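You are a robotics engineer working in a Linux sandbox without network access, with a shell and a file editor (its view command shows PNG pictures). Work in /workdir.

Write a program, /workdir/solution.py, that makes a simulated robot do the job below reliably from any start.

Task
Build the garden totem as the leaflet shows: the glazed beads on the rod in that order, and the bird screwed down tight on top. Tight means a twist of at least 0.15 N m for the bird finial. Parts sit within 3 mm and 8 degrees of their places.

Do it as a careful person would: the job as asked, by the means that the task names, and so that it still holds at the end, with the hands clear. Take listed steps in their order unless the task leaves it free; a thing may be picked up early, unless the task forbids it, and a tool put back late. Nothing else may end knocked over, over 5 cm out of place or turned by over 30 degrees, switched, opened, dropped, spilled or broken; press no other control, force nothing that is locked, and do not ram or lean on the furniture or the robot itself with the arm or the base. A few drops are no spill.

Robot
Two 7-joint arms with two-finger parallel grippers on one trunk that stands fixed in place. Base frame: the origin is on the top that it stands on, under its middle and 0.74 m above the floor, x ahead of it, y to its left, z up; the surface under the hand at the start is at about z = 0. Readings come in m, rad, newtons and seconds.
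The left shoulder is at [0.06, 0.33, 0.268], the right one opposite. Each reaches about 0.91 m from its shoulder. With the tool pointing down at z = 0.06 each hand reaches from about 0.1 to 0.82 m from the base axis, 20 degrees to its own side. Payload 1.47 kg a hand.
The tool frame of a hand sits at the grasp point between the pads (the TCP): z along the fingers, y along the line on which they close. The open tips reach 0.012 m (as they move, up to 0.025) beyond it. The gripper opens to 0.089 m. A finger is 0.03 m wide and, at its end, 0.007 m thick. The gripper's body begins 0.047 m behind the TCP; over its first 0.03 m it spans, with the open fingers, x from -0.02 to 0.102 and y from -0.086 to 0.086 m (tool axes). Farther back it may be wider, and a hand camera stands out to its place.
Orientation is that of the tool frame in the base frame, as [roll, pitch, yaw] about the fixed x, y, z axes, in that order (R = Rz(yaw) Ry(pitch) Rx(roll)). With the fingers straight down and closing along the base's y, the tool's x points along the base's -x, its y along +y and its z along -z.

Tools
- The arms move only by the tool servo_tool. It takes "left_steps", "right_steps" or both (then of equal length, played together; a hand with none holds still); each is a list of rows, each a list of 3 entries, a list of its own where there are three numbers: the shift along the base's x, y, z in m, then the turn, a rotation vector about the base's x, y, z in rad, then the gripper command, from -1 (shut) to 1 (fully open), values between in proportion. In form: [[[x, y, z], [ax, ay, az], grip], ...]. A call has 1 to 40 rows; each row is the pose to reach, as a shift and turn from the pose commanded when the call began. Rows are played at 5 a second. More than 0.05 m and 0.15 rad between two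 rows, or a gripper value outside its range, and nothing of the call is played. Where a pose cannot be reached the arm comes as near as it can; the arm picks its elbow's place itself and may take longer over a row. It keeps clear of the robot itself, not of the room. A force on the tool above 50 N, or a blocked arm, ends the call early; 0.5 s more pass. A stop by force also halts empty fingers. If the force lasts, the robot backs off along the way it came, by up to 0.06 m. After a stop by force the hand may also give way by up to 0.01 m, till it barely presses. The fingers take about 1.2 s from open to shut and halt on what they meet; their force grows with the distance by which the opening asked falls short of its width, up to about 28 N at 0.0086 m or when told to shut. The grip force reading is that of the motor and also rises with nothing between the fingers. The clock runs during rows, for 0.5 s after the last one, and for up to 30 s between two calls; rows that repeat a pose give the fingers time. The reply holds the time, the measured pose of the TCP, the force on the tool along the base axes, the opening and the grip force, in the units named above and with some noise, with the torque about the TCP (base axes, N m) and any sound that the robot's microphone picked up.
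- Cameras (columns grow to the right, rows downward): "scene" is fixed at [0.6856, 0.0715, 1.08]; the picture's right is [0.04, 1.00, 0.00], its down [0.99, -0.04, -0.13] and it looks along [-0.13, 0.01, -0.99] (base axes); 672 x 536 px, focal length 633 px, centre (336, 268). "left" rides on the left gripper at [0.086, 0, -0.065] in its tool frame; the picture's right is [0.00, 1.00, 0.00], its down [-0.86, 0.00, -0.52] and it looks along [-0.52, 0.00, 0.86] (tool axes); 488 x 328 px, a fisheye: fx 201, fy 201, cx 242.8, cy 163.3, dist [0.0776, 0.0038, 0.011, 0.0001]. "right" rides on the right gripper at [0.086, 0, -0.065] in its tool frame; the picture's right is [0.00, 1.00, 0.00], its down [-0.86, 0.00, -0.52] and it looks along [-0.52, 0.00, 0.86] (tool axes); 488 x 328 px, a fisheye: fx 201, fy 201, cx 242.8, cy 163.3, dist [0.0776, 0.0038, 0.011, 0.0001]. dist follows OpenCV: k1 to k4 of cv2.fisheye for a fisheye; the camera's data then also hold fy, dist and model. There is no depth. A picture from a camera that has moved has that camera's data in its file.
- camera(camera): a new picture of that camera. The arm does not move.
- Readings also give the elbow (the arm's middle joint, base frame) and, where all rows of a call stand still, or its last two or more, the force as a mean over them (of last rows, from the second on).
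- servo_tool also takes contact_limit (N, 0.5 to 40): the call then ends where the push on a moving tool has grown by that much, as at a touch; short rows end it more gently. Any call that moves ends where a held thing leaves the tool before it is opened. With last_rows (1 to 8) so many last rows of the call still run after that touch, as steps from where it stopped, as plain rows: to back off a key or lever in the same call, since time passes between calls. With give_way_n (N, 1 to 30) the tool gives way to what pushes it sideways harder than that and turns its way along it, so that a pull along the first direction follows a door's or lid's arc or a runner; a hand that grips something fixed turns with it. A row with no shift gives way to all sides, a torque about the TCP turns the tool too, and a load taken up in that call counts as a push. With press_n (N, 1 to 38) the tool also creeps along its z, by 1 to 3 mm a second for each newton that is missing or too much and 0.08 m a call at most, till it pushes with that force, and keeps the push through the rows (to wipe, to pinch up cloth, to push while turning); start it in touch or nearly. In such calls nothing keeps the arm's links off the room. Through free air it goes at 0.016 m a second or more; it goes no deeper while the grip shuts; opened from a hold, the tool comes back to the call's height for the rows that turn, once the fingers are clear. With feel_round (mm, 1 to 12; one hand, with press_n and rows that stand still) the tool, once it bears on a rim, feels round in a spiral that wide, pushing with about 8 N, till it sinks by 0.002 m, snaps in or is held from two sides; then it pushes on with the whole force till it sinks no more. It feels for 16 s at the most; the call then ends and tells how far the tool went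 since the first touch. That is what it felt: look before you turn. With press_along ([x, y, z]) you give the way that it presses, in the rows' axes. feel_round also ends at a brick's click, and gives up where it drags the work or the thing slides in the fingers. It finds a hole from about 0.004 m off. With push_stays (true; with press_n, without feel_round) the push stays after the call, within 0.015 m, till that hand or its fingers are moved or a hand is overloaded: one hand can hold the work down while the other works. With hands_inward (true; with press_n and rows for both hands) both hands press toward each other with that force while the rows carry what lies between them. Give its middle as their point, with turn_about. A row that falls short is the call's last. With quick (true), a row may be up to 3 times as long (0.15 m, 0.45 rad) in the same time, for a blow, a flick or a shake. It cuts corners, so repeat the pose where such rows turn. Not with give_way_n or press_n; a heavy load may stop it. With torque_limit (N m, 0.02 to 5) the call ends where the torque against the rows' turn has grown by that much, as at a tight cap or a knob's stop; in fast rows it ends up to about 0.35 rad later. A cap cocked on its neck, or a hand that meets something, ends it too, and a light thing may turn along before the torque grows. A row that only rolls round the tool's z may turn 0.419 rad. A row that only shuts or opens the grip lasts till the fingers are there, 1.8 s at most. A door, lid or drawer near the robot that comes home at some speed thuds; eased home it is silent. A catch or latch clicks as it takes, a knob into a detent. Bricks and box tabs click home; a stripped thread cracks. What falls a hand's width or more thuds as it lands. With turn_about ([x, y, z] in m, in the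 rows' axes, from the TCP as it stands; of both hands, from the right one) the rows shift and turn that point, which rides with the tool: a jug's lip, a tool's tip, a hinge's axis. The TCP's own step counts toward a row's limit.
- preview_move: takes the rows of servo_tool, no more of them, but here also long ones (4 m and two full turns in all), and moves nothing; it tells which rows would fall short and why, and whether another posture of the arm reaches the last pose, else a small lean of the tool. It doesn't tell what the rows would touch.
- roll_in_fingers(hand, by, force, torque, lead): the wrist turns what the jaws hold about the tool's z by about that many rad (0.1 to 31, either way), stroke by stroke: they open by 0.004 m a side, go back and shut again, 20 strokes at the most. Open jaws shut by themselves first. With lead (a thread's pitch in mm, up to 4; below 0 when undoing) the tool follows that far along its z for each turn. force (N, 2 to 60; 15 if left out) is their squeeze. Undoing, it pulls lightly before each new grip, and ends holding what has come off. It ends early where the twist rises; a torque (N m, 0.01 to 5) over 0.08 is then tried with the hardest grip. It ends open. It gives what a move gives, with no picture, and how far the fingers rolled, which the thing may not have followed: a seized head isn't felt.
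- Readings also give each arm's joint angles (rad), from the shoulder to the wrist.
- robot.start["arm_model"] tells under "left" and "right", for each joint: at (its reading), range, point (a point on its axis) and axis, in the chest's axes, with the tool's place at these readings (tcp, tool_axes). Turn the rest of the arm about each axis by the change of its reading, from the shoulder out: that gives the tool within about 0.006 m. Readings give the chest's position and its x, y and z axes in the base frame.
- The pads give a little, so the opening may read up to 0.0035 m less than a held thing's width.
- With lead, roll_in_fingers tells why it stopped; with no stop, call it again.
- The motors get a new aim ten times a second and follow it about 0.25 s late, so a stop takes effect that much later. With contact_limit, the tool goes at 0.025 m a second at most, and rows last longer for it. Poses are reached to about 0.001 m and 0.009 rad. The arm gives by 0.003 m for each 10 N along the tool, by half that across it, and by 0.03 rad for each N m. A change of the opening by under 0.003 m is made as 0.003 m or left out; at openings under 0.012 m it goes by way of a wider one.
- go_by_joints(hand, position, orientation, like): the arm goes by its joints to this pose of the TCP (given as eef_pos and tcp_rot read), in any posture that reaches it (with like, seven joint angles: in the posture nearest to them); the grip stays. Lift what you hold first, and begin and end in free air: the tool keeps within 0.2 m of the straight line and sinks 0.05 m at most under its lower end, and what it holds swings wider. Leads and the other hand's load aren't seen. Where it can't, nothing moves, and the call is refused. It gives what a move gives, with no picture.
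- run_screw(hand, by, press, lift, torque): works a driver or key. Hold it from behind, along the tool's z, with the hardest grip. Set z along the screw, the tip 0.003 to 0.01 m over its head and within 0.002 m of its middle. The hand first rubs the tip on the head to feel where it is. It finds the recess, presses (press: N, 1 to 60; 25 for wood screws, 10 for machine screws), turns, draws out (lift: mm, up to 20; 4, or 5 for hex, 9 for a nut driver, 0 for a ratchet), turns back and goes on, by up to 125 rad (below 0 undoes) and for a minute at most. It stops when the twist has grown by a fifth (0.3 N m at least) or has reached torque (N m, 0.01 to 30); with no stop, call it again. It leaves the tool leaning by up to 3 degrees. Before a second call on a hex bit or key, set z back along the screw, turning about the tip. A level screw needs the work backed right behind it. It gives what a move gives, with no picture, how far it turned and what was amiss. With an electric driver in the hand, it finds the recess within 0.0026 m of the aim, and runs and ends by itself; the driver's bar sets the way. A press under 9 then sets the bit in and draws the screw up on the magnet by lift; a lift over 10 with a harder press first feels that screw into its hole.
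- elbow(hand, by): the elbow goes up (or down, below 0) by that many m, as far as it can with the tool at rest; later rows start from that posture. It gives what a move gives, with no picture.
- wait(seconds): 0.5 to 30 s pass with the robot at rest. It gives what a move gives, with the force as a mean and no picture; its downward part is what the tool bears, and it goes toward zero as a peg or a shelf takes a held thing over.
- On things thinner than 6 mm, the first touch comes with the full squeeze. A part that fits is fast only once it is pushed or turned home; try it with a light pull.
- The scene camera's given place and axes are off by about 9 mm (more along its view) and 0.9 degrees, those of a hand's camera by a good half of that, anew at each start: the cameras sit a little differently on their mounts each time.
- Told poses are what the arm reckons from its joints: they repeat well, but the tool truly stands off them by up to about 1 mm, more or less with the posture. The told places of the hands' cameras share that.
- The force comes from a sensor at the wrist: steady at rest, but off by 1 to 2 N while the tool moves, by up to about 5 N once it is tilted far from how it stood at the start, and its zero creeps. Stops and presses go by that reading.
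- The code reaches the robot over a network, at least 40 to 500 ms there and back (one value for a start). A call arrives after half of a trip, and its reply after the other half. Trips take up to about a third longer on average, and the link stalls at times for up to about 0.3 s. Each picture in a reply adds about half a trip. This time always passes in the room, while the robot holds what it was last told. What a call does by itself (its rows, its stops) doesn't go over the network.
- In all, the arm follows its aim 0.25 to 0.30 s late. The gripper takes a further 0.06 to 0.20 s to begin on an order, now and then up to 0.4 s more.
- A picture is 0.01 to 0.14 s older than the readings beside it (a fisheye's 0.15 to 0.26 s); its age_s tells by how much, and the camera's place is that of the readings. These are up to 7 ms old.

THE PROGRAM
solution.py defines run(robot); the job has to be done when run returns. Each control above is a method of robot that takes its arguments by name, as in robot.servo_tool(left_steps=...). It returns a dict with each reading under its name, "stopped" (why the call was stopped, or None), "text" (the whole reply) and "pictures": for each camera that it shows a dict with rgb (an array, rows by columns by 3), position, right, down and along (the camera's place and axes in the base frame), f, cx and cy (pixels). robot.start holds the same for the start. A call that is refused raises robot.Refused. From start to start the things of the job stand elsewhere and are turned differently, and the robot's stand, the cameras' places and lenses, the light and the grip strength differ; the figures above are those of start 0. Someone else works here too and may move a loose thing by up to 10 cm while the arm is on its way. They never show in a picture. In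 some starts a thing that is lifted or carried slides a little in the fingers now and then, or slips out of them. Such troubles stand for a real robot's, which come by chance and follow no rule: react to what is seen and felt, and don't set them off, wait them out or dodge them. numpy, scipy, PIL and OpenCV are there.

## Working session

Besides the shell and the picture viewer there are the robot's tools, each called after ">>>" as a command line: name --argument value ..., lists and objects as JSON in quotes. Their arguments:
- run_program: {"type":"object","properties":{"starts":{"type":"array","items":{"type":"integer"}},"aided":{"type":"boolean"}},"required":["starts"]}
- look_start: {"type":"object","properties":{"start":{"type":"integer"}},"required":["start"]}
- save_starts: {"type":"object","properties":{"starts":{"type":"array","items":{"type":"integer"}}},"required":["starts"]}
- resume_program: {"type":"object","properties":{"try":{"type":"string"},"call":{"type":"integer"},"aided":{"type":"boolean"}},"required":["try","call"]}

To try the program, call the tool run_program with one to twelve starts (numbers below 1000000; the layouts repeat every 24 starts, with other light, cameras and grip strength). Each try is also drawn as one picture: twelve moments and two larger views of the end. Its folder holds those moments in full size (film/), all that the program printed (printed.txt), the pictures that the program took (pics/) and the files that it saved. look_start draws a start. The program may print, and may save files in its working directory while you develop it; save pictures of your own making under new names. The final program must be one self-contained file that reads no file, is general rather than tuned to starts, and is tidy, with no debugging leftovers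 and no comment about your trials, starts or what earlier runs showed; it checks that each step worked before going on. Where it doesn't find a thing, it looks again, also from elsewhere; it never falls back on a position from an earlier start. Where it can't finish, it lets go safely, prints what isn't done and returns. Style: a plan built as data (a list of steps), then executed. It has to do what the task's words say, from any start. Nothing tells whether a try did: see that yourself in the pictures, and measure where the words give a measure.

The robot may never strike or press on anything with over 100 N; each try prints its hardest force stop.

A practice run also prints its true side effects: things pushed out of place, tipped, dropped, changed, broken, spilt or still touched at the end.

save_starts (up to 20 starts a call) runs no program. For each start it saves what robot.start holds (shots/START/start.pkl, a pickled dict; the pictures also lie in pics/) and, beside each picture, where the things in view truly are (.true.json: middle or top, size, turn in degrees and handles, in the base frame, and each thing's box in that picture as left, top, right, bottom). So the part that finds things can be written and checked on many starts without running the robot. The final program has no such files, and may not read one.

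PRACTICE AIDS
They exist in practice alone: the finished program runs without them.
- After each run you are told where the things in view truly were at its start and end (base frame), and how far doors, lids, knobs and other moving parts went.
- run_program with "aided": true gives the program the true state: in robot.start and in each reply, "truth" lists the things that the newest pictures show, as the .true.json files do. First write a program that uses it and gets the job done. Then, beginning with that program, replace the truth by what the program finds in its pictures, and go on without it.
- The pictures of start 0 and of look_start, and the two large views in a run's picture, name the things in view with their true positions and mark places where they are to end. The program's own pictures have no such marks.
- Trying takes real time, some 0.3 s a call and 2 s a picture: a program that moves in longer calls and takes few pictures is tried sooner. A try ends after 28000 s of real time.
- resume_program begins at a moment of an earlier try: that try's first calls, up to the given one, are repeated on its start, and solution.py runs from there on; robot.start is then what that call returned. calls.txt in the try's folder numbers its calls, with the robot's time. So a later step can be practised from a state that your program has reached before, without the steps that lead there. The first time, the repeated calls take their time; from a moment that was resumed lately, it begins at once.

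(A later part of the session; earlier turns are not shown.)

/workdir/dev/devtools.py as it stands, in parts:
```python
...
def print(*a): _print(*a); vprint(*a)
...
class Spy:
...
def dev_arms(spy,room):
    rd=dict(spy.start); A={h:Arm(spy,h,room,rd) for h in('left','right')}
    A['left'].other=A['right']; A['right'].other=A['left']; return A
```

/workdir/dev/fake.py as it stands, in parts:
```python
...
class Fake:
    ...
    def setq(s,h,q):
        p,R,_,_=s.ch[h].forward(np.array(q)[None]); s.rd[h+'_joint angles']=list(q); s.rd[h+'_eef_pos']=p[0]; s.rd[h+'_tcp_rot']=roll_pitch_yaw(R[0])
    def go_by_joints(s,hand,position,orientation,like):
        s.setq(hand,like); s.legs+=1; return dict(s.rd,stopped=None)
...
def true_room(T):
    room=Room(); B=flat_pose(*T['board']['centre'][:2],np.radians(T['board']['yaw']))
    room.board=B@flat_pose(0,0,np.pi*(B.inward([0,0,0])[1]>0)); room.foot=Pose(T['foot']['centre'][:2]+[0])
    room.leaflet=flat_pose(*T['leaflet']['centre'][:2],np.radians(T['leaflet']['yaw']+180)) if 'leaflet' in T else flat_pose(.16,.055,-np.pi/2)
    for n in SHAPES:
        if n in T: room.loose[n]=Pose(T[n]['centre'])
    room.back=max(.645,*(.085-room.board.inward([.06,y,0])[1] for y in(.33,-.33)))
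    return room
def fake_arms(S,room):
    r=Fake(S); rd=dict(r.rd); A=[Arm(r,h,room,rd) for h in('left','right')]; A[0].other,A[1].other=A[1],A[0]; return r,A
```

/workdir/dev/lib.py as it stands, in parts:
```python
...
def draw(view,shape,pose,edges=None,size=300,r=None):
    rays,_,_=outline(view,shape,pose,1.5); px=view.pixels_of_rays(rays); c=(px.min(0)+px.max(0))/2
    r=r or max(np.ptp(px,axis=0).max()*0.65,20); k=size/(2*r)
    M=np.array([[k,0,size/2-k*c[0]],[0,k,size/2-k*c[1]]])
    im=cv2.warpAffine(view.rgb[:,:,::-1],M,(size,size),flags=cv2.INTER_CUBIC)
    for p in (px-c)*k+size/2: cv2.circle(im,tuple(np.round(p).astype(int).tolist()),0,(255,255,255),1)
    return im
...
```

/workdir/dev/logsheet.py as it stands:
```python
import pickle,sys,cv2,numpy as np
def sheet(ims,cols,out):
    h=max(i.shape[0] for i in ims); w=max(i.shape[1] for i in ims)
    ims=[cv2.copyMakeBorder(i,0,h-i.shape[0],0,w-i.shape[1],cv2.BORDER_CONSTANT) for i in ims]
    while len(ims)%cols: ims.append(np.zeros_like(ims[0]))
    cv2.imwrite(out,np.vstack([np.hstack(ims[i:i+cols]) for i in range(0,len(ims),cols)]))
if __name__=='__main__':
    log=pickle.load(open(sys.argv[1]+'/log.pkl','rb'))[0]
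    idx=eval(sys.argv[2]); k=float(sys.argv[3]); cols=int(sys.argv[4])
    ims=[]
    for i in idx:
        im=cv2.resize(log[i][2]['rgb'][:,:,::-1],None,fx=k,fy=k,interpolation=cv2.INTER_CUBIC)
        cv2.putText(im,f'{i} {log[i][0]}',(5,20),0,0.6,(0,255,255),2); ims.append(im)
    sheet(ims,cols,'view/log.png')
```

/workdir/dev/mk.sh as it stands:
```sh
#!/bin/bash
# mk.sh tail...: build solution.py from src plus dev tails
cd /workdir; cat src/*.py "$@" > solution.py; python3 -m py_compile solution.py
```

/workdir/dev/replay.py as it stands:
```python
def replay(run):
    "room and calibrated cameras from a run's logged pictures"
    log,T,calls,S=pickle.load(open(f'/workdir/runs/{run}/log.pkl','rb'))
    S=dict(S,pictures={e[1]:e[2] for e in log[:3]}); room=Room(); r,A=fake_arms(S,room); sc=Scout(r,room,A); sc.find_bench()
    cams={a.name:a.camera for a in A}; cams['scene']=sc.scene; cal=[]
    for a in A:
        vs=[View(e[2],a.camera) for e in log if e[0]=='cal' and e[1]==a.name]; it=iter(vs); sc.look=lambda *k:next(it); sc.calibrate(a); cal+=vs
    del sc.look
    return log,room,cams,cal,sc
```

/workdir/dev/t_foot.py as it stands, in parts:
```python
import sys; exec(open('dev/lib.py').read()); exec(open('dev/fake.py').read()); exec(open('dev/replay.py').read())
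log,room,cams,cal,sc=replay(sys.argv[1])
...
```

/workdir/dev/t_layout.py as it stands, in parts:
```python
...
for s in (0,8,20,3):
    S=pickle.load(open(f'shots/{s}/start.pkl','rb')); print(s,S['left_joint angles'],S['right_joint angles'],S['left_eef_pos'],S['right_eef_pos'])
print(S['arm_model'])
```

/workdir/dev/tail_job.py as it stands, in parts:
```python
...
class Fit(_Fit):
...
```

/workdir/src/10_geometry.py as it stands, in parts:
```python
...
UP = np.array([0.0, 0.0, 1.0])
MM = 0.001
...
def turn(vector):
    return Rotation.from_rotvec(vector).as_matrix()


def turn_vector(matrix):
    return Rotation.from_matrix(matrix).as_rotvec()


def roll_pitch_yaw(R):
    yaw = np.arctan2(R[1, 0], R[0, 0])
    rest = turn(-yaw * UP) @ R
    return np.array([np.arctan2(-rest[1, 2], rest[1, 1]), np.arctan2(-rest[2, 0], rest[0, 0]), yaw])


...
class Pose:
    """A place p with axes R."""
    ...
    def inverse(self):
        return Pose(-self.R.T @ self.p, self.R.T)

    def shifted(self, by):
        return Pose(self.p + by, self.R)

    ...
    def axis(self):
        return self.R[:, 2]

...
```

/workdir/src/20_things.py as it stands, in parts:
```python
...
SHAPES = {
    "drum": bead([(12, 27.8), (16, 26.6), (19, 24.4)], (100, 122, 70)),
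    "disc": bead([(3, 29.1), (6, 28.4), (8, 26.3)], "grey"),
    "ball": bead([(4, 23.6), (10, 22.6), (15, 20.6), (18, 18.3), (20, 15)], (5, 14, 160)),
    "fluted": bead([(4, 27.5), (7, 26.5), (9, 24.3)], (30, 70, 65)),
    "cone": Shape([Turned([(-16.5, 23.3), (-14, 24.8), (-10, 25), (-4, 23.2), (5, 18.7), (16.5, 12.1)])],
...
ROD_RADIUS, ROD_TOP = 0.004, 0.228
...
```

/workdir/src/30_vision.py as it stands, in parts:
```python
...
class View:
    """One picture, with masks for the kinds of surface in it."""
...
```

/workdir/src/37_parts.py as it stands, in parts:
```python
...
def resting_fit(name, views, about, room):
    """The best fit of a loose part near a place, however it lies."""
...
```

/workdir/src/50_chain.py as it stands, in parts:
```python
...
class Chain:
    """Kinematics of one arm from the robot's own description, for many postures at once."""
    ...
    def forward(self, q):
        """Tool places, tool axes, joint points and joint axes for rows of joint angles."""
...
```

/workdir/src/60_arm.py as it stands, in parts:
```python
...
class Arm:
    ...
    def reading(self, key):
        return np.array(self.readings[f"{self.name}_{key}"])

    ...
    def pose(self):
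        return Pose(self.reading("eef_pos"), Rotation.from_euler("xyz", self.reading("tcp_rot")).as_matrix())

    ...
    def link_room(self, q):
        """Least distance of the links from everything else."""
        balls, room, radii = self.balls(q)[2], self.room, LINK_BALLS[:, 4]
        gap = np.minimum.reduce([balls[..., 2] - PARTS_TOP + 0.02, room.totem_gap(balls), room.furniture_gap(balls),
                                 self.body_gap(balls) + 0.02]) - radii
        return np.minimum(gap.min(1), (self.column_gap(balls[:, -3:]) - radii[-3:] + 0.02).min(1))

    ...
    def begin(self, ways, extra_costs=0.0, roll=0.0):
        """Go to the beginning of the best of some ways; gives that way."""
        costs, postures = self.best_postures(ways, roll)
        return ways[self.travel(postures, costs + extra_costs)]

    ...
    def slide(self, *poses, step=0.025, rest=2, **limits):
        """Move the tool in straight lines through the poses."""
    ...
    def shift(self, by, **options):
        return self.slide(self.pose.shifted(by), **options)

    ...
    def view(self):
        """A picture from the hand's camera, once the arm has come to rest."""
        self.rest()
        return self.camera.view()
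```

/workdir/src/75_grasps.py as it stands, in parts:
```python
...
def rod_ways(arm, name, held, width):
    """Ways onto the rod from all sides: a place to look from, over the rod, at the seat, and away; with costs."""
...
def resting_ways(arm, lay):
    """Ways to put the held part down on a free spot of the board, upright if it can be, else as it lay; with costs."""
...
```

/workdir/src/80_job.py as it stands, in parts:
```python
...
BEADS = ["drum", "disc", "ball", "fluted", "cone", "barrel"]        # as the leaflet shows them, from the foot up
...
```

```bash
cd /workdir && cat > /tmp/ref2.py <<'E'
import sys; exec(open('dev/lib.py').read()); exec(open('dev/fake.py').read())
log,T,calls,S=pickle.load(open('runs/014_start5/log.pkl','rb'))
print({c[3]['stopped'] for c in calls if 'stopped' in c[3]})
for n,hand,name,lean,ph in((63,'left','drum',.576,'rod'),(312,'right','disc',.698,'down')):
    rd=[c[3] for c in calls if c[0]==n][0]; T=log[17 if n==63 else 56][4]
    room=true_room(T); room.leaflet_doubt=.01
    if n>100: room.stack=['drum']; room.loose.pop('drum')
    r,A=fake_arms(dict(S,**rd),room); arm=[a for a in A if a.name==hand][0]
    arm.load=name; arm.width=arm.gap; arm.held=arm.pose.inverse()@Pose(T[name]['centre'],turn((roll_pitch_yaw(arm.pose.R)[2]+np.pi)*UP)); q0=arm.q; print('from',q0,arm.pose.p)
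    f=r.go_by_joints
    def g(**k):
        q=np.array(k['like']); qs=arm.q+np.linspace(0,1,11)[:,None]*(q-arm.q); p,R,_,_=arm.chain.forward(qs)
        print('  to',q,k['position']); print(p.T); print('tilt',np.degrees(np.arccos(-R[:,2,2]))); print(arm.link_room(qs)); return f(**k)
    r.go_by_joints=g
    arm.begin(*(rod_ways(arm,name,arm.held,arm.width) if ph=='rod' else resting_ways(arm,Pose([0,0,0]))))
E
python3 /tmp/ref2.py
```

```text
{None, "stopped in row 7 (left hand): the force on the tool changed by as much as was asked; the commanded pose now lies on the row's line, as far along as the tool got", "stopped in row 2 (right hand): the force on the tool changed by as much as was asked; the commanded pose now lies on the row's line, as far along as the tool got", "stopped in row 14 (right hand): the force on the tool changed by as much as was asked; the commanded pose now lies on the row's line, as far along as the tool got", "stopped in row 6 (right hand): the force on the tool changed by as much as was asked; the commanded pose now lies on the row's line, as far along as the tool got", "stopped in row 7 (right hand): the force on the tool changed by as much as was asked; the commanded pose now lies on the row's line, as far along as the tool got", "stopped in row 5 (right hand): the force on the tool changed by as much as was asked; the commanded pose now lies on the row's line, as far along as the tool got", "stopped in row 2 (left hand): the force on the tool changed by as much as was asked; the commanded pose now lies on the row's line, as far along as the tool got", "stopped in row 14 (left hand): the force on the tool changed by as much as was asked; the commanded pose now lies on the row's line, as far along as the tool got", "stopped in row 6 (left hand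): the force on the tool changed by as much as was asked; the commanded pose now lies on the row's line, as far along as the tool got"}
from [ 2.45 -0.75 -1.97  1.98 -0.14  0.91  1.52] [0.5  0.07 0.12]
  to [ 1.39 -0.02 -0.86  1.71  0.5   1.22  1.48] [0.4681680199859785, -0.02147287896884509, 0.40090558264507586]
[[ 0.5   0.52  0.53  0.53  0.53  0.52  0.51  0.5   0.49  0.48  0.47]
 [ 0.07  0.07  0.08  0.08  0.08  0.07  0.06  0.04  0.02  0.   -0.02]
 [ 0.12  0.18  0.23  0.28  0.33  0.36  0.39  0.41  0.41  0.41  0.4 ]]
tilt [32.89 33.45 34.13 34.77 35.2  35.33 35.09 34.5  33.62 32.61 31.72]
[0.12 0.12 0.12 0.11 0.11 0.11 0.1  0.09 0.09 0.08 0.08]
  to [ 0.98  0.27 -0.53  1.63  0.72  1.38  1.32] [0.47164042280863916, -0.04639420358508968, 0.29689999999999994]
[[ 0.47  0.47  0.47  0.47  0.47  0.47  0.47  0.47  0.47  0.47  0.47]
 [-0.02 -0.03 -0.03 -0.03 -0.03 -0.04 -0.04 -0.04 -0.04 -0.05 -0.05]
 [ 0.4   0.39  0.38  0.37  0.36  0.35  0.34  0.33  0.32  0.31  0.3 ]]
tilt [31.72 31.13 30.65 30.29 30.08 30.05 30.19 30.55 31.11 31.89 32.89]
[0.08 0.07 0.07 0.07 0.07 0.06 0.06 0.06 0.05 0.05 0.05]
from [ 2.23 -0.64 -1.81  1.62  0.03  1.61  1.23] [ 0.49 -0.17  0.29]
  to [ 1.38  0.05 -0.61  1.7  -0.6   1.29 -0.52] [0.5175336854844141, -0.04690104297250181, 0.38145349227716047]
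[[ 0.49  0.5   0.5   0.5   0.51  0.51  0.51  0.51  0.51  0.51  0.52]
 [-0.17 -0.17 -0.17 -0.17 -0.16 -0.15 -0.13 -0.11 -0.09 -0.07 -0.05]
 [ 0.29  0.32  0.34  0.37  0.39  0.4   0.41  0.41  0.41  0.4   0.38]]
tilt [39.87 31.6  23.49 15.84  9.59  8.13 12.61 18.74 24.87 30.53 35.51]
[0.1  0.1  0.1  0.09 0.09 0.09 0.08 0.08 0.07 0.07 0.07]
  to [ 1.    0.47 -0.21  1.87 -0.84  0.83 -1.21] [0.5429751732702275, 0.011019841514353222, 0.11983772678355342]
[[ 0.52  0.52  0.53  0.54  0.54  0.55  0.55  0.55  0.55  0.55  0.54]
 [-0.05 -0.04 -0.03 -0.02 -0.01 -0.01  0.    0.    0.01  0.01  0.01]
 [ 0.38  0.36  0.34  0.32  0.3   0.27  0.24  0.21  0.18  0.15  0.12]]
tilt [35.51 37.46 39.11 40.44 41.44 42.09 42.38 42.32 41.89 41.09 39.94]
[0.07 0.06 0.06 0.06 0.06 0.05 0.05 0.05 0.04 0.04 0.03]
```

```bash
cd /workdir && cat > dev/exp_refuse.py <<'E'
def run(robot):
    import pickle
    log,T,calls,S=pickle.load(open('/workdir/runs/014_start5/log.pkl','rb'))
    ch=Chain(S['arm_model']['right'],np.array(S['chest position']))
    q0=np.array(robot.start['right_joint angles']); print(q0)
    def go(q):
        p,R,_,_=ch.forward(np.array(q)[None])
        try:
            r=robot.go_by_joints(hand='right',position=p[0].tolist(),orientation=roll_pitch_yaw(R[0]).tolist(),like=list(map(float,q)))
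            print('ok',np.round(q,2),p[0],np.round(r['right_joint angles'],2),r['t']); return True
        except robot.Refused as e: print('REF',np.round(q,2),p[0],e)
    goal=np.array([1.38,0.05,-0.61,1.7,-0.6,1.29,-0.52])
    for s in (1,.5,.25,.1):
        if go(q0+s*(goal-q0)): go(q0)
    rng=np.random.default_rng(0)
    for k in range(6):
        q=q0+rng.normal(0,.25,7)
        if ch.forward(q[None])[0][0,2]>.33 and go(q): go(q0)
E
dev/mk.sh dev/devtools.py dev/exp_refuse.py
```

```text
(no output)
```

>>> resume_program --try "014_start5" --call 311 --aided true

```text
start 5: the program ran to its end; ended at 539 s after 7 calls; force stops 0; side effects: totem disc is still touched; picture: runs/015_start5/film.png
truly, at the start (base frame, m): ribbed drum bead middle [0.5, 0.068, 0.031], turned 127.0 degrees; disc bead middle [0.584, -0.282, 0.02], turned 110.0 degrees; ball bead middle [0.499, -0.302, 0.032], turned 2.0 degrees; fluted bead middle [0.473, 0.184, 0.021], turned -21.0 degrees; cone bead middle [0.583, -0.125, 0.029], turned -8.0 degrees; barrel bead middle [0.572, -0.403, 0.025], turned -125.0 degrees; bird finial middle [0.349, 0.073, 0.026], turned 47.0 degrees; lozenge bead middle [0.385, -0.355, 0.029], turned 90.0 degrees; totem foot middle [0.435, -0.11, 0.12], turned 90.0 degrees; totem ware board middle [0.455, -0.11, 0.006], turned 90.0 degrees; garden totem leaflet middle [0.176, -0.009, 0.133], turned 92.0 degrees
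truly, at the end (base frame, m): ribbed drum bead middle [0.434, -0.11, 0.063], turned 172.0 degrees; disc bead middle [0.493, -0.168, 0.27], turned 125.0 degrees; ball bead middle [0.499, -0.302, 0.032], turned 2.0 degrees; fluted bead middle [0.473, 0.184, 0.021], turned -21.0 degrees; cone bead middle [0.583, -0.125, 0.029], turned -8.0 degrees; barrel bead middle [0.572, -0.403, 0.025], turned -125.0 degrees; bird finial middle [0.349, 0.073, 0.026], turned 47.0 degrees; totem foot middle [0.434, -0.11, 0.12], turned 90.0 degrees; totem ware board middle [0.455, -0.11, 0.006], turned 90.0 degrees; lozenge bead middle [0.385, -0.355, 0.029], turned 90.0 degrees; garden totem leaflet middle [0.176, -0.009, 0.133], turned 92.0 degrees
[ 2.231 -0.644 -1.806  1.62   0.024  1.609  1.232]
REF [ 1.38  0.05 -0.61  1.7  -0.6   1.29 -0.52] [ 0.5191 -0.0502  0.3809] it found no way there; nothing moved
ok [ 1.81 -0.3  -1.21  1.66 -0.29  1.45  0.36] [ 0.5073 -0.147   0.4008] [ 1.72 -0.25 -1.16  1.67 -0.24  1.43  0.32] 531.0
ok [ 2.23 -0.64 -1.81  1.62  0.02  1.61  1.23] [ 0.495  -0.1702  0.2892] [ 2.23 -0.66 -1.79  1.62  0.01  1.61  1.24] 533.5
ok [ 2.02 -0.47 -1.51  1.64 -0.13  1.53  0.79] [ 0.5043 -0.1693  0.3563] [ 2.02 -0.45 -1.52  1.64 -0.12  1.53  0.78] 535.1
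ok [ 2.23 -0.64 -1.81  1.62  0.02  1.61  1.23] [ 0.495  -0.1702  0.2892] [ 2.23 -0.66 -1.8   1.62  0.01  1.61  1.24] 536.6
ok [ 2.15 -0.57 -1.69  1.63 -0.04  1.58  1.06] [ 0.4999 -0.1721  0.3181] [ 2.14 -0.59 -1.68  1.63 -0.05  1.58  1.07] 537.8
ok [ 2.23 -0.64 -1.81  1.62  0.02  1.61  1.23] [ 0.495  -0.1702  0.2892] [ 2.23 -0.66 -1.8   1.61  0.01  1.62  1.24] 539.0
```

```bash
cd /workdir
grep -A6 -E 'pic (37|49|59) ' runs/014_start3/log.txt | cut -c1-200; grep -B3 -E 'pic 99 ' runs/014_start3/log.txt | cut -c1-200
cat > dev/exp_peck.py <<'E'
def run(robot):
    import pickle
    spy=Spy(robot); log,T,calls,S=pickle.load(open('/workdir/runs/014_start3/log.pkl','rb'))
    spy.start=dict(S,**robot.start); spy.start['arm_model']=S['arm_model']
    room=true_room(T); arm=dev_arms(spy,room)['left']; arm.grip=-1.0
    arm.view(); name=[n for n in SHAPES if n in spy.truth and spy.truth[n]['centre'][2]>.2][0]
    off=np.array(spy.truth[name]['centre'])-arm.pose.p; R=arm.pose.R
    foot=np.array(spy.truth['foot']['centre'])
    hover=Pose(np.r_[foot[:2],ROD_TOP+SHAPES[name].height/2+.012]-off,R); print(name,hover.p)
    across=R[:,1]; along=np.cross(UP,across)
    def peck(start,depth,**k):
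        arm.slide(Pose([*arm.pose.p[:2],max(start.p[2],arm.pose.p[2])],R),start); 
        if np.linalg.norm((arm.pose.p-start.p)[:2])>.0006: arm.slide(start)
        p0=arm.pose.p; f0=arm.reading('contact_force')
        st=arm.shift(-depth*UP,step=.001,**k); return p0,arm.pose.p,arm.reading('contact_force')-f0,st
    arm.slide(hover)
    _,p,f,st=peck(hover.shifted(.008*across),.02,contact_limit=3); top=p[2]; print('top %.1f'%((top-hover.p[2]+.012)*1e3),f)
    loc=lambda p:np.round([(p-hover.p)@along*1e3,(p-hover.p)@across*1e3],1)
    for opts in (dict(contact_limit=3),dict(contact_limit=5,give_way_n=1)):
        print(opts)
        for a,b in [(0,0),(0,1.2),(0,2.4),(0,3.6),(0,-1.2),(0,-2.4),(0,-3.6),(1.2,0),(2.4,0),(3.6,0),(-1.2,0),(-2.4,0),(-3.6,0)]:
            start=Pose(np.r_[(hover.p+(a*along+b*across)*MM)[:2],top+.003],R)
            p0,p,f,st=peck(start,.011,**opts)
            print(loc(p0),loc(p),'sunk %.1f'%((top-p[2])*1e3),np.round([f@along,f@across,f[2]],1),bool(st))
        arm.slide(Pose([*arm.pose.p[:2],top+.004],R)); arm.view(); print(spy.truth[name]['centre']-arm.pose.p-off,spy.truth[name].get('tilt'),spy.truth['foot']['centre'])
E
dev/mk.sh dev/devtools.py dev/exp_peck.py
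```

```text
   [179] pic 37 left set_on_rod drum
## foot True q 0.89 err [-1.1 -1.9  0. ] [0.56, 0.185, 0.12]
## load drum left change [-0.1 -0.4  0.3] [-0.1 -1.4 -0. ] q 0.47 err old [ 0.1 -0.7  0.7] new [ 0.  -0.8  1. ] tilt old 0.2 fit 1.7 true 0
   [180] servo l t=282.6 p=[0.5574, 0.1796, 0.2647] F=[1.4, 2.1, -1.3] T=[-0.25, 0.17, 0.01] gap=0.0564 g=27.1   
   [181] servo l t=283.9 p=[0.5569, 0.18, 0.2607] F=[1.4, 2.0, -1.3] T=[-0.23, 0.18, 0.02] gap=0.0564 g=27.5   
   [182] servo l t=285.2 p=[0.5567, 0.1788, 0.261] F=[1.3, 2.2, -1.2] T=[-0.27, 0.17, -0.01] gap=0.0564 g=27.2   
   [183] servo l t=286.6 p=[0.5568, 0.1802, 0.2605] F=[1.4, 2.2, -1.2] T=[-0.26, 0.17, 0.0] gap=0.0564 g=27.9   
--
   [247] pic 49 left set_on_rod disc
## foot True q 0.83 err [-0.6 -1.8  0. ] [0.56, 0.185, 0.12]
## load disc left change [4.9 0.9 0. ] [-2.4 -2.9 -0. ] q 0.32 err old [1.1 1.3 1.1] new [3.5 5.6 1.1] tilt old 0.1 fit 3.7 true 0
   [248] servo l t=407.3 p=[0.5541, 0.1737, 0.2629] F=[1.0, 1.6, -0.5] T=[-0.2, 0.12, 0.0] gap=0.0568 g=27.2   
   [249] servo l t=408.6 p=[0.5541, 0.1739, 0.2605] F=[1.0, 1.6, -0.5] T=[-0.21, 0.12, -0.01] gap=0.0568 g=27.1   
   [250] servo l t=410.4 p=[0.5541, 0.1735, 0.2562] F=[0.5, 1.9, 0.6] T=[-0.19, 0.13, 0.0] gap=0.0568 g=27.1   stopped in row 5 (left hand): the force on the tool changed by as much as was asked; the 
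   [251] servo l t=411.7 p=[0.5543, 0.1749, 0.2631] F=[1.2, 1.5, -0.4] T=[-0.2, 0.14, 0.02] gap=0.0568 g=27.3   
--
   [307] pic 59 left set_on_rod ball
## foot True q 0.64 err [-0.4 -1.1  0. ] [0.56, 0.185, 0.12]
## load ball left change [ 0.4 -0.9  0. ] [-0.2 -0.   0. ] q 0.69 err old [-0.6 -0.7  0.9] new [-0.3 -0.4  0.9] tilt old 0.0 fit 0.2 true 0
   [308] servo l t=498.6 p=[0.5565, 0.1807, 0.2672] F=[0.7, 1.3, -1.2] T=[-0.16, 0.06, -0.04] gap=0.0472 g=26.8   
   [309] servo l t=500.0 p=[0.5569, 0.1816, 0.265] F=[0.9, 1.4, -1.2] T=[-0.17, 0.1, -0.03] gap=0.0472 g=27.1   
   [310] servo l t=501.4 p=[0.5568, 0.1805, 0.2636] F=[0.7, 1.2, -1.4] T=[-0.14, 0.06, -0.03] gap=0.0472 g=27.1   
   [311] servo l t=502.8 p=[0.5571, 0.1808, 0.2647] F=[0.6, 1.5, -1.5] T=[-0.17, 0.05, -0.06] gap=0.0472 g=27.1   
   [513] go_by l t=839.1 p=[0.5213, 0.1999, 0.3378] F=[0.0, 0.4, -1.2] T=[-0.06, -0.02, -0.01] gap=0.0276 g=27.7 [ 0.36 -0.2  -0.07  2.02 -0.03  1.07  0.61] dq=0.01 
   [514] go_by l t=841.1 p=[0.5718, 0.2238, 0.3072] F=[-0.3, -0.3, 0.0] T=[0.02, -0.02, 0.01] gap=0.0276 g=27.8 [ 0.28  0.16 -0.08  1.62  0.01  1.37  1.51] dq=0.08 
   [515] servo l t=842.2 p=[0.5717, 0.2236, 0.3072] F=[-0.2, -0.2, 0.1] T=[0.02, -0.03, 0.0] gap=0.0276 g=27.5   
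   [516] pic 99 left set_on_rod bird
```

>>> resume_program --try "014_start3" --call 515 --aided true

```text
start 3: the program ran to its end; ended at 993 s after 69 calls; force stops 0; side effects: totem bird is still touched; picture: runs/016_start3/film.png
truly, at the start (base frame, m): ribbed drum bead middle [0.426, 0.362, 0.026], turned -92.0 degrees; disc bead middle [0.842, 0.341, 0.02], turned 107.0 degrees; ball bead middle [0.62, 0.07, 0.032], turned -81.0 degrees; fluted bead middle [0.574, 0.351, 0.019], turned -117.0 degrees; cone bead middle [0.437, 0.146, 0.029], turned 162.0 degrees; barrel bead middle [0.684, 0.223, 0.025], turned -160.0 degrees; bird finial middle [0.319, 0.201, 0.026], turned -130.0 degrees; garden totem leaflet middle [0.591, -0.125, 0.133], turned -177.0 degrees; totem foot middle [0.56, 0.185, 0.12], turned -180.0 degrees; totem ware board middle [0.56, 0.205, 0.006], turned -180.0 degrees
truly, at the end (base frame, m): ribbed drum bead middle [0.56, 0.184, 0.063], turned -177.0 degrees; disc bead middle [0.56, 0.185, 0.09], turned -48.0 degrees; ball bead middle [0.56, 0.184, 0.118], turned -65.0 degrees; fluted bead middle [0.559, 0.184, 0.147], turned -161.0 degrees; cone bead middle [0.56, 0.184, 0.173], turned -92.0 degrees; barrel bead middle [0.561, 0.185, 0.202], turned -175.0 degrees; bird finial middle [0.569, 0.22, 0.325], turned -106.0 degrees; totem foot middle [0.56, 0.185, 0.12], turned 180.0 degrees; totem ware board middle [0.56, 0.205, 0.006], turned 180.0 degrees; lozenge bead middle [0.805, 0.135, 0.029], turned 180.0 degrees; garden totem leaflet middle [0.591, -0.125, 0.133], turned -177.0 degrees
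barrel [0.5707 0.2236 0.3583]
top -7.6 [-0.1  0.1  0.3]
{'contact_limit': 3}
[-0.   0.4] [0.1 0.3] sunk 8.5 [ 0.2 -0.1 -0.1] False
[0.3 0.9] [0.6 1.5] sunk 8.2 [-0.1 -0.2  0.2] False
[0.5 2.2] [0.7 2.6] sunk 7.6 [0.1 0.2 0.2] False
[-0.7  3.4] [0.3 4. ] sunk 7.9 [ 0.2 -0.1 -0.2] False
[-0.2 -1.1] [ 0. -1.] sunk 8.1 [-0.1  0.1  0. ] False
[-0.  -2.3] [-0.1 -2.4] sunk 7.6 [-0.1 -0.2 -0.1] False
[-0.1 -3.3] [ 0.2 -3.3] sunk 7.8 [0.  0.1 0.1] False
[0.6 0.1] [ 0.4 -0.3] sunk 8.6 [-0.  -0.1  0.2] False
[2.5 0.5] [2.8 0.4] sunk 7.9 [0.2 0.  0.1] False
[3.9 0.5] [3.8 0.5] sunk 7.9 [-0.1  0.1 -0.1] False
[-1.3  0.4] [-1.4  0.5] sunk 8.0 [-0.1 -0.1  0. ] False
[-2.6 -0.4] [-2.1  0. ] sunk 8.0 [-0.1 -0.1 -0.3] False
[-3.3  0.2] [-3.3  0.3] sunk 8.2 [ 0.2 -0.1  0.2] False
[ 0.0018  0.0031 -0.0351] 0 [0.56, 0.185, 0.12]
{'contact_limit': 5, 'give_way_n': 1}
[-0.3 -0.1] [-0.3  0. ] sunk 7.9 [ 0.1 -0.2  0.4] False
[-0.1  1.6] [-0.3  1.7] sunk 8.4 [ 0.1 -0.2  0.3] False
[0.1 2.7] [0.  2.8] sunk 7.1 [ 0.1 -0.1  0.5] False
[0.2 3.6] [0.5 3.4] sunk 8.7 [-0.   0.2  0.1] False
[-0.3 -1.6] [-0.  -1.2] sunk 7.7 [0.  0.1 0.2] False
[-0.2 -2.5] [-0.1 -2.2] sunk 7.8 [-0.1  0.   0.2] False
[-0.2 -3.4] [-0.4 -3.6] sunk 7.9 [-0.1  0.1  0. ] False
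[1.2 0.8] [1.3 0.7] sunk 8.0 [ 0.2 -0.1 -0.1] False
[1.8 0.5] [2.4 0.3] sunk 8.0 [0.1 0.2 0.1] False
[3.6 0.3] [3.6 0.5] sunk 8.1 [0.1 0.2 0.3] False
[-1.2 -0. ] [-1.3 -0.1] sunk 7.8 [-0.1  0.1  0. ] False
[-2.2 -0.1] [-2.1  0.4] sunk 7.8 [-0.3  0.3  0.3] False
[-3.7  0.5] [-3.8  0.3] sunk 7.9 [-0.1  0.   0. ] False
[ 0.0023  0.0037 -0.0353] 0 [0.56, 0.185, 0.12]
```

```bash
cd /workdir && sed -i "s/name=\[n for n in SHAPES if n in spy.truth and spy.truth\[n\]\['centre'\]\[2\]>.2\]\[0\]/name=max((n for n in SHAPES if n in spy.truth),key=lambda n:spy.truth[n]['centre'][2])/" dev/exp_peck.py && dev/mk.sh dev/devtools.py dev/exp_peck.py
```

```text
(no output)
```

>>> resume_program --try "014_start3" --call 515 --aided true

```text
start 3: the program ran to its end; ended at 966 s after 74 calls; force stops 0; side effects: totem bird is still touched; picture: runs/017_start3/film.png
truly, at the start (base frame, m): ribbed drum bead middle [0.426, 0.362, 0.026], turned -92.0 degrees; disc bead middle [0.842, 0.341, 0.02], turned 107.0 degrees; ball bead middle [0.62, 0.07, 0.032], turned -81.0 degrees; fluted bead middle [0.574, 0.351, 0.019], turned -117.0 degrees; cone bead middle [0.437, 0.146, 0.029], turned 162.0 degrees; barrel bead middle [0.684, 0.223, 0.025], turned -160.0 degrees; bird finial middle [0.319, 0.201, 0.026], turned -130.0 degrees; garden totem leaflet middle [0.591, -0.125, 0.133], turned -177.0 degrees; totem foot middle [0.56, 0.185, 0.12], turned -180.0 degrees; totem ware board middle [0.56, 0.205, 0.006], turned -180.0 degrees
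truly, at the end (base frame, m): ribbed drum bead middle [0.559, 0.184, 0.063], turned -177.0 degrees; disc bead middle [0.559, 0.185, 0.09], turned -48.0 degrees; ball bead middle [0.559, 0.184, 0.118], turned -65.0 degrees; fluted bead middle [0.559, 0.184, 0.147], turned -161.0 degrees; cone bead middle [0.559, 0.185, 0.173], turned -93.0 degrees; barrel bead middle [0.559, 0.185, 0.202], turned -174.0 degrees; bird finial middle [0.56, 0.181, 0.258], turned -106.0 degrees; totem foot middle [0.56, 0.185, 0.12], turned 180.0 degrees; totem ware board middle [0.56, 0.205, 0.006], turned 180.0 degrees; lozenge bead middle [0.805, 0.135, 0.029], turned 180.0 degrees; garden totem leaflet middle [0.591, -0.125, 0.133], turned -177.0 degrees
bird [0.5607 0.1846 0.2842]
top -0.1 [ 0.1 -0.3  0.9]
{'contact_limit': 3}
[-0.3 -0.4] [-0.  -0.4] sunk 4.8 [ 0.  -0.3  0.5] True
[0.2 1.3] [0.1 1.4] sunk 0.1 [ 0.  -0.3  0.9] True
[-0.8  2.9] [-0.7  2.4] sunk -0.2 [-0.1 -0.2  1. ] True
[-0.7  4.2] [-0.5  4.4] sunk -0.5 [-0.1 -0.3  0.9] True
[ 0.1 -1.5] [ 0.  -0.5] sunk 4.8 [-0.2  3.1 -0.3] True
[-0.1 -2.2] [-0.1 -0.6] sunk 4.6 [0.  3.9 0.4] True
[-0.3 -4.1] [-0.3 -2.7] sunk 0.2 [0.2 1.2 1. ] True
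[0.8 0.2] [ 0.5 -0.4] sunk 0.6 [-0.2 -0.7  0.9] True
[ 2.  -0.7] [ 1.3 -0.4] sunk 0.2 [-0.8 -0.1  0.6] True
[3.4 0.2] [3.7 0.2] sunk -0.9 [-0.   0.2  1.1] True
[-1.7 -0.2] [-1.1 -0.3] sunk 0.5 [ 0.6 -0.3  0.8] True
[-2.4 -0.3] [-2.4 -0.4] sunk -1.0 [ 0.2 -0.1  1.1] True
[-3.7  0.5] [-3.4  0.4] sunk -0.9 [0.  0.1 1. ] True
[ 0.0007  0.0002 -0.0006] 1 [0.56, 0.185, 0.12]
{'contact_limit': 5, 'give_way_n': 1}
[-0.2 -0.1] [ 0.2 -0.5] sunk 4.3 [ 0.2 -2.3  0.5] True
[-0.2  1. ] [0.  0.6] sunk 0.4 [ 0.  -1.   0.7] True
[0.1 2.6] [-0.   2.3] sunk -0.8 [-0.1 -0.4  1.3] True
[0.3 3.7] [0.1 3.6] sunk -1.0 [ 0.1 -0.   0.9] True
[-0.1 -1.2] [-0.2 -0.4] sunk 4.4 [-0.1  0.   1.3] True
[-0.1 -2.4] [ 0.  -0.5] sunk 4.0 [-0.   2.3  1.1] True
[-0.1 -3.3] [-0.1 -1.2] sunk 3.9 [-0.3  4.1  0.8] True
[ 1.4 -0.4] [ 0.7 -0.4] sunk 0.7 [-0.8 -0.5  0.9] True
[2.6 0.1] [2.  0.2] sunk -0.7 [-0.5 -0.4  1.1] True
[ 3.4 -0.1] [3.2 0. ] sunk -1.1 [-0.1 -0.1  1.2] True
[-1.3  0.1] [-0.9  0. ] sunk 0.1 [ 0.7 -0.6  0.6] True
[-2.2  0. ] [-2.   0.5] sunk -0.8 [ 0.2 -0.1  1.3] True
[-3.  -0.1] [-4.1  0.1] sunk -1.1 [-0.2 -0.3  1.2] True
[ 0.001  -0.     -0.0006] 0 [0.56, 0.185, 0.12]
```

>>> resume_program --try "014_start3" --call 246 --aided true

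```text
start 3: the program ran to its end; ended at 540 s after 71 calls; force stops 0; side effects: totem disc is still touched; picture: runs/018_start3/film.png
truly, at the start (base frame, m): ribbed drum bead middle [0.426, 0.362, 0.026], turned -92.0 degrees; disc bead middle [0.842, 0.341, 0.02], turned 107.0 degrees; ball bead middle [0.62, 0.07, 0.032], turned -81.0 degrees; fluted bead middle [0.574, 0.351, 0.019], turned -117.0 degrees; cone bead middle [0.437, 0.146, 0.029], turned 162.0 degrees; barrel bead middle [0.684, 0.223, 0.025], turned -160.0 degrees; bird finial middle [0.319, 0.201, 0.026], turned -130.0 degrees; garden totem leaflet middle [0.591, -0.125, 0.133], turned -177.0 degrees; totem foot middle [0.56, 0.185, 0.12], turned -180.0 degrees; totem ware board middle [0.56, 0.205, 0.006], turned -180.0 degrees
truly, at the end (base frame, m): ribbed drum bead middle [0.56, 0.184, 0.063], turned -177.0 degrees; disc bead middle [0.561, 0.187, 0.24], turned -46.0 degrees; ball bead middle [0.62, 0.07, 0.032], turned -81.0 degrees; fluted bead middle [0.574, 0.351, 0.019], turned -117.0 degrees; cone bead middle [0.437, 0.146, 0.029], turned 163.0 degrees; barrel bead middle [0.684, 0.223, 0.025], turned -160.0 degrees; bird finial middle [0.319, 0.201, 0.026], turned -130.0 degrees; totem foot middle [0.56, 0.185, 0.12], turned 180.0 degrees; totem ware board middle [0.56, 0.205, 0.006], turned -180.0 degrees; lozenge bead middle [0.805, 0.135, 0.029], turned -180.0 degrees; garden totem leaflet middle [0.591, -0.125, 0.133], turned -177.0 degrees
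disc [0.5584 0.1817 0.2684]
top 0.0 [-0.3  0.1  1.3]
{'contact_limit': 3}
[-0.5 -0.2] [-0.  -0.2] sunk 8.2 [-0.   0.1  0.5] False
[-0.1  1.1] [0.3 1.1] sunk 8.4 [ 0.  -0.   0.1] False
[0.4 2.5] [0.4 1.4] sunk 3.9 [-1.  -4.1 -1.6] True
[-0.1  3.8] [-0.   2.6] sunk 1.2 [-0.2 -1.5  0.7] True
[-0.  -0.8] [-0.1 -0.9] sunk 8.0 [ 0.  -0.   0.1] False
[-0.4 -2.3] [-0.3 -2. ] sunk 1.5 [0.2 0.7 0.6] True
[-0.1 -4. ] [ 0.5 -3.9] sunk 0.2 [0.1 0.3 1.1] True
[0.8 0.5] [1.5 0.2] sunk 7.9 [-0.1  0.2  0. ] False
[1.9 0.1] [ 1.6 -0.1] sunk 2.4 [-0.5 -0.1  1.5] True
[ 4.  -0.1] [4.2 0.3] sunk 0.2 [0.2 0.3 1.2] True
[-0.8 -0.1] [-1.1 -0.1] sunk 7.8 [-0.3  0.1 -0.1] False
[-2.1  0. ] [-1.3 -0. ] sunk 2.2 [ 0.7 -0.   0.6] True
[-4.  -0.1] [-3.7 -0.2] sunk 0.1 [0.1 0.3 1.1] True
[ 0.0002  0.0001 -0.0007] 0 [0.56, 0.185, 0.12]
{'contact_limit': 5, 'give_way_n': 1}
[-0.2  0. ] [-0.1 -0.1] sunk 7.6 [-0.1 -0.   0.3] False
[-0.1  1.3] [-0.3  1.3] sunk 8.3 [-0.1  0.   0.2] False
[-0.2  2. ] [0.7 1.1] sunk 7.5 [-0.1 -0.9 -0.4] False
[0.2 3.4] [0.3 1.5] sunk 2.9 [-0.1 -0.5 -0.4] True
[ 0.3 -0.9] [-0.2 -0.5] sunk 7.2 [-0.2  0.3  0.1] False
[ 0.3 -2.7] [ 0.3 -2.7] sunk 0.8 [0.2 0.9 0.6] True
[-0.1 -3.4] [-0.4 -3.6] sunk 0.0 [0.3 0.4 1.1] True
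[ 0.7 -0. ] [ 1.1 -0. ] sunk 8.1 [-0.   0.1 -0.1] False
[ 2.4 -0. ] [ 1.1 -0.6] sunk 7.9 [0.2 0.2 0.1] False
[3.8 0.2] [4.  0.5] sunk -0.2 [0.2 0.3 1.2] True
[-1.1 -0.3] [-1.2 -0.1] sunk 8.1 [0.  0.2 0.2] False
[-2.4  0.1] [-1.3  0. ] sunk 3.1 [ 1.3 -0.  -0.3] True
[-3.3  0.2] [-1.9 -0. ] sunk 2.2 [0.9 0.5 0.7] True
[-0.0003  0.0003 -0.0003] 1 [0.56, 0.185, 0.12]
```

```bash
cd /workdir
python3 dev/logsheet.py runs/014_start3 "[90,91,92,93,94,103]" 1.1 3
```

```text
(no output)
```

View /workdir/view/log.png

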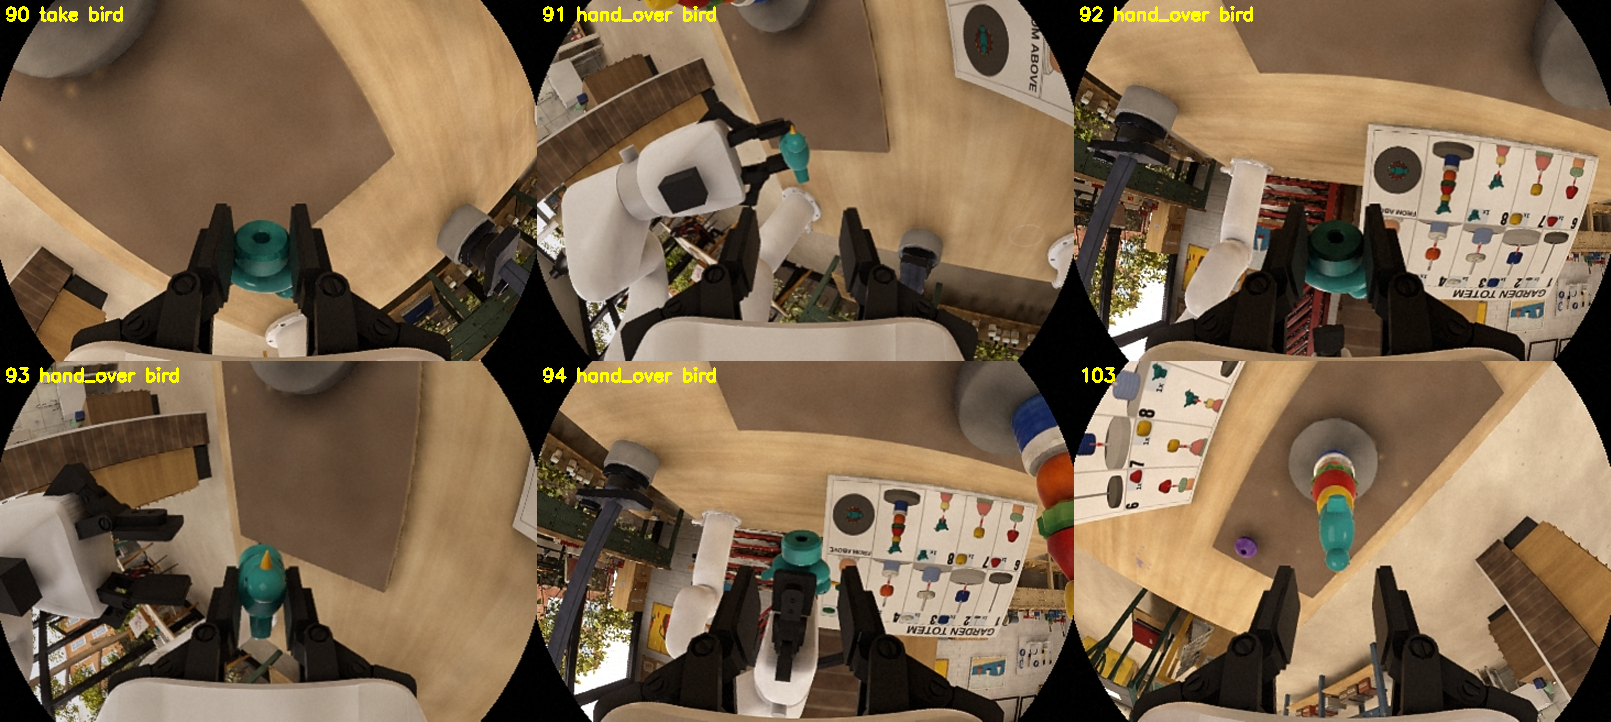

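```bash
cd /workdir && cat > dev/t_hand.py <<'E'
import sys; exec(open('dev/lib.py').read()); exec(open('dev/fake.py').read()); exec(open('dev/replay.py').read())
log,room,cams,cal,sc=replay('014_start3'); calls=pickle.load(open('runs/014_start3/log.pkl','rb'))[2]
V=lambda i:View(log[i][2],cams[log[i][1]])
P=lambda rd,h:Pose(rd[h+'_eef_pos'],Rotation.from_euler('xyz',rd[h+'_tcp_rot']).as_matrix())
room.stack=BEADS[:]
f=resting_fit('bird',[V(87),V(88)],np.array(log[88][4]['bird']['centre']),room); print(f.quality,f.pose.p)
rd=[c[3] for c in calls if c[3].get('left_grip_force',0)>20 and np.linalg.norm(np.array(c[3]['left_eef_pos'])-f.pose.p)<.04][0]
held=P(rd,'left').inverse()@f.pose
nom=P(log[91][3],'left')@held; T=log[92][4]['bird']; print('nominal err',(nom.p-T['centre'])*1e3,np.degrees(nom.tilt),T['tilt'])
ims=[]
for name,vs in(('both',[V(91),V(92)]),('taker',[V(91)])):
  for h in(False,True):
    for d in([0]*6,[.004,0,0,0,0,0],[0,0,.005,0,0,0],[0,0,0,0,.25,0],[-.004,0,.004,0,-.25,0]):
        tool=P(log[91][3],'left'); pr=tool@Pose(d[:3],turn(d[3:]))@held
        f=Fit(SHAPES['bird'],pr,vs,[.003]*3+[.1]*3,(10,6,4,2.5),held=h); e=nom.inverse()@f.pose
        print(name,h,d,'q %.2f worst %.2f'%(f.quality,f.worst),(f.pose.p-T['centre'])*1e3,np.degrees(turn_vector(e.R)).round(0))
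        if name=='both' and not any(d): ims+=[draw(v,f.shape,f.pose) for v in vs]
ims+=[draw(v,f.shape,nom) for v in (V(91),V(92))]
sheet(ims,6,'view/log.png')
E
OMP_NUM_THREADS=1 python3 dev/t_hand.py
```

```text
0.8367043314735368 [0.32 0.2  0.03]
nominal err [1.05 1.72 0.32] 47.43478208942991 46
both False [0, 0, 0, 0, 0, 0] q 0.45 worst 0.29 [-0.04 -2.8   2.43] [-2.  1. -0.]
both False [0.004, 0, 0, 0, 0, 0] q 0.45 worst 0.29 [-0.05 -2.79  2.42] [-2.  1. -0.]
both False [0, 0, 0.005, 0, 0, 0] q 0.42 worst 0.26 [-0.09 -2.73  2.32] [-2.  1. -0.]
both False [0, 0, 0, 0, 0.25, 0] q 0.36 worst 0.15 [-1.17 -1.14  0.59] [-2. -2.  0.]
both False [-0.004, 0, 0.004, 0, -0.25, 0] q 0.40 worst 0.20 [ 1.35 -3.19  2.5 ] [-3.  1.  0.]
both True [0, 0, 0, 0, 0, 0] q 0.31 worst 0.16 [-3.64 -0.85  1.61] [-4. -6.  3.]
both True [0.004, 0, 0, 0, 0, 0] q 0.30 worst 0.15 [-3.8  -0.67  1.37] [-3. -6.  3.]
both True [0, 0, 0.005, 0, 0, 0] q 0.31 worst 0.16 [-3.65 -0.89  1.46] [-3. -5.  2.]
both True [0, 0, 0, 0, 0.25, 0] q 0.27 worst 0.11 [-4.63  1.38 -1.31] [-2. -4.  1.]
both True [-0.004, 0, 0.004, 0, -0.25, 0] q 0.22 worst 0.05 [-1.46 -4.92  5.96] [-4. -7.  3.]
taker False [0, 0, 0, 0, 0, 0] q 0.83 worst 0.83 [ 0.17 -1.51  0.37] [-1.  4. -1.]
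taker False [0.004, 0, 0, 0, 0, 0] q 0.80 worst 0.80 [-1.57  0.05 -1.33] [-0.  3. -2.]
taker False [0, 0, 0.005, 0, 0, 0] q 0.83 worst 0.83 [ 0.11 -1.42  0.23] [-1.  5. -1.]
taker False [0, 0, 0, 0, 0.25, 0] q 0.78 worst 0.78 [-4.32  2.86 -4.54] [ 1.  0. -2.]
taker False [-0.004, 0, 0.004, 0, -0.25, 0] q 0.81 worst 0.81 [ 3.04 -3.47  1.97] [-6. 11. -1.]
taker True [0, 0, 0, 0, 0, 0] q 0.79 worst 0.79 [ 0.13 -1.76  1.15] [-2.  2.  0.]
taker True [0.004, 0, 0, 0, 0, 0] q 0.74 worst 0.74 [-1.23 -0.47  0.09] [-2.  0.  1.]
taker True [0, 0, 0.005, 0, 0, 0] q 0.79 worst 0.79 [ 0.3  -1.8   1.19] [-2.  4. -0.]
taker True [0, 0, 0, 0, 0.25, 0] q 0.74 worst 0.74 [-4.19  2.49 -3.8 ] [ 0. -0. -1.]
taker True [-0.004, 0, 0.004, 0, -0.25, 0] q 0.73 worst 0.73 [ 2.46 -3.14  3.94] [-8. 10.  3.]
```

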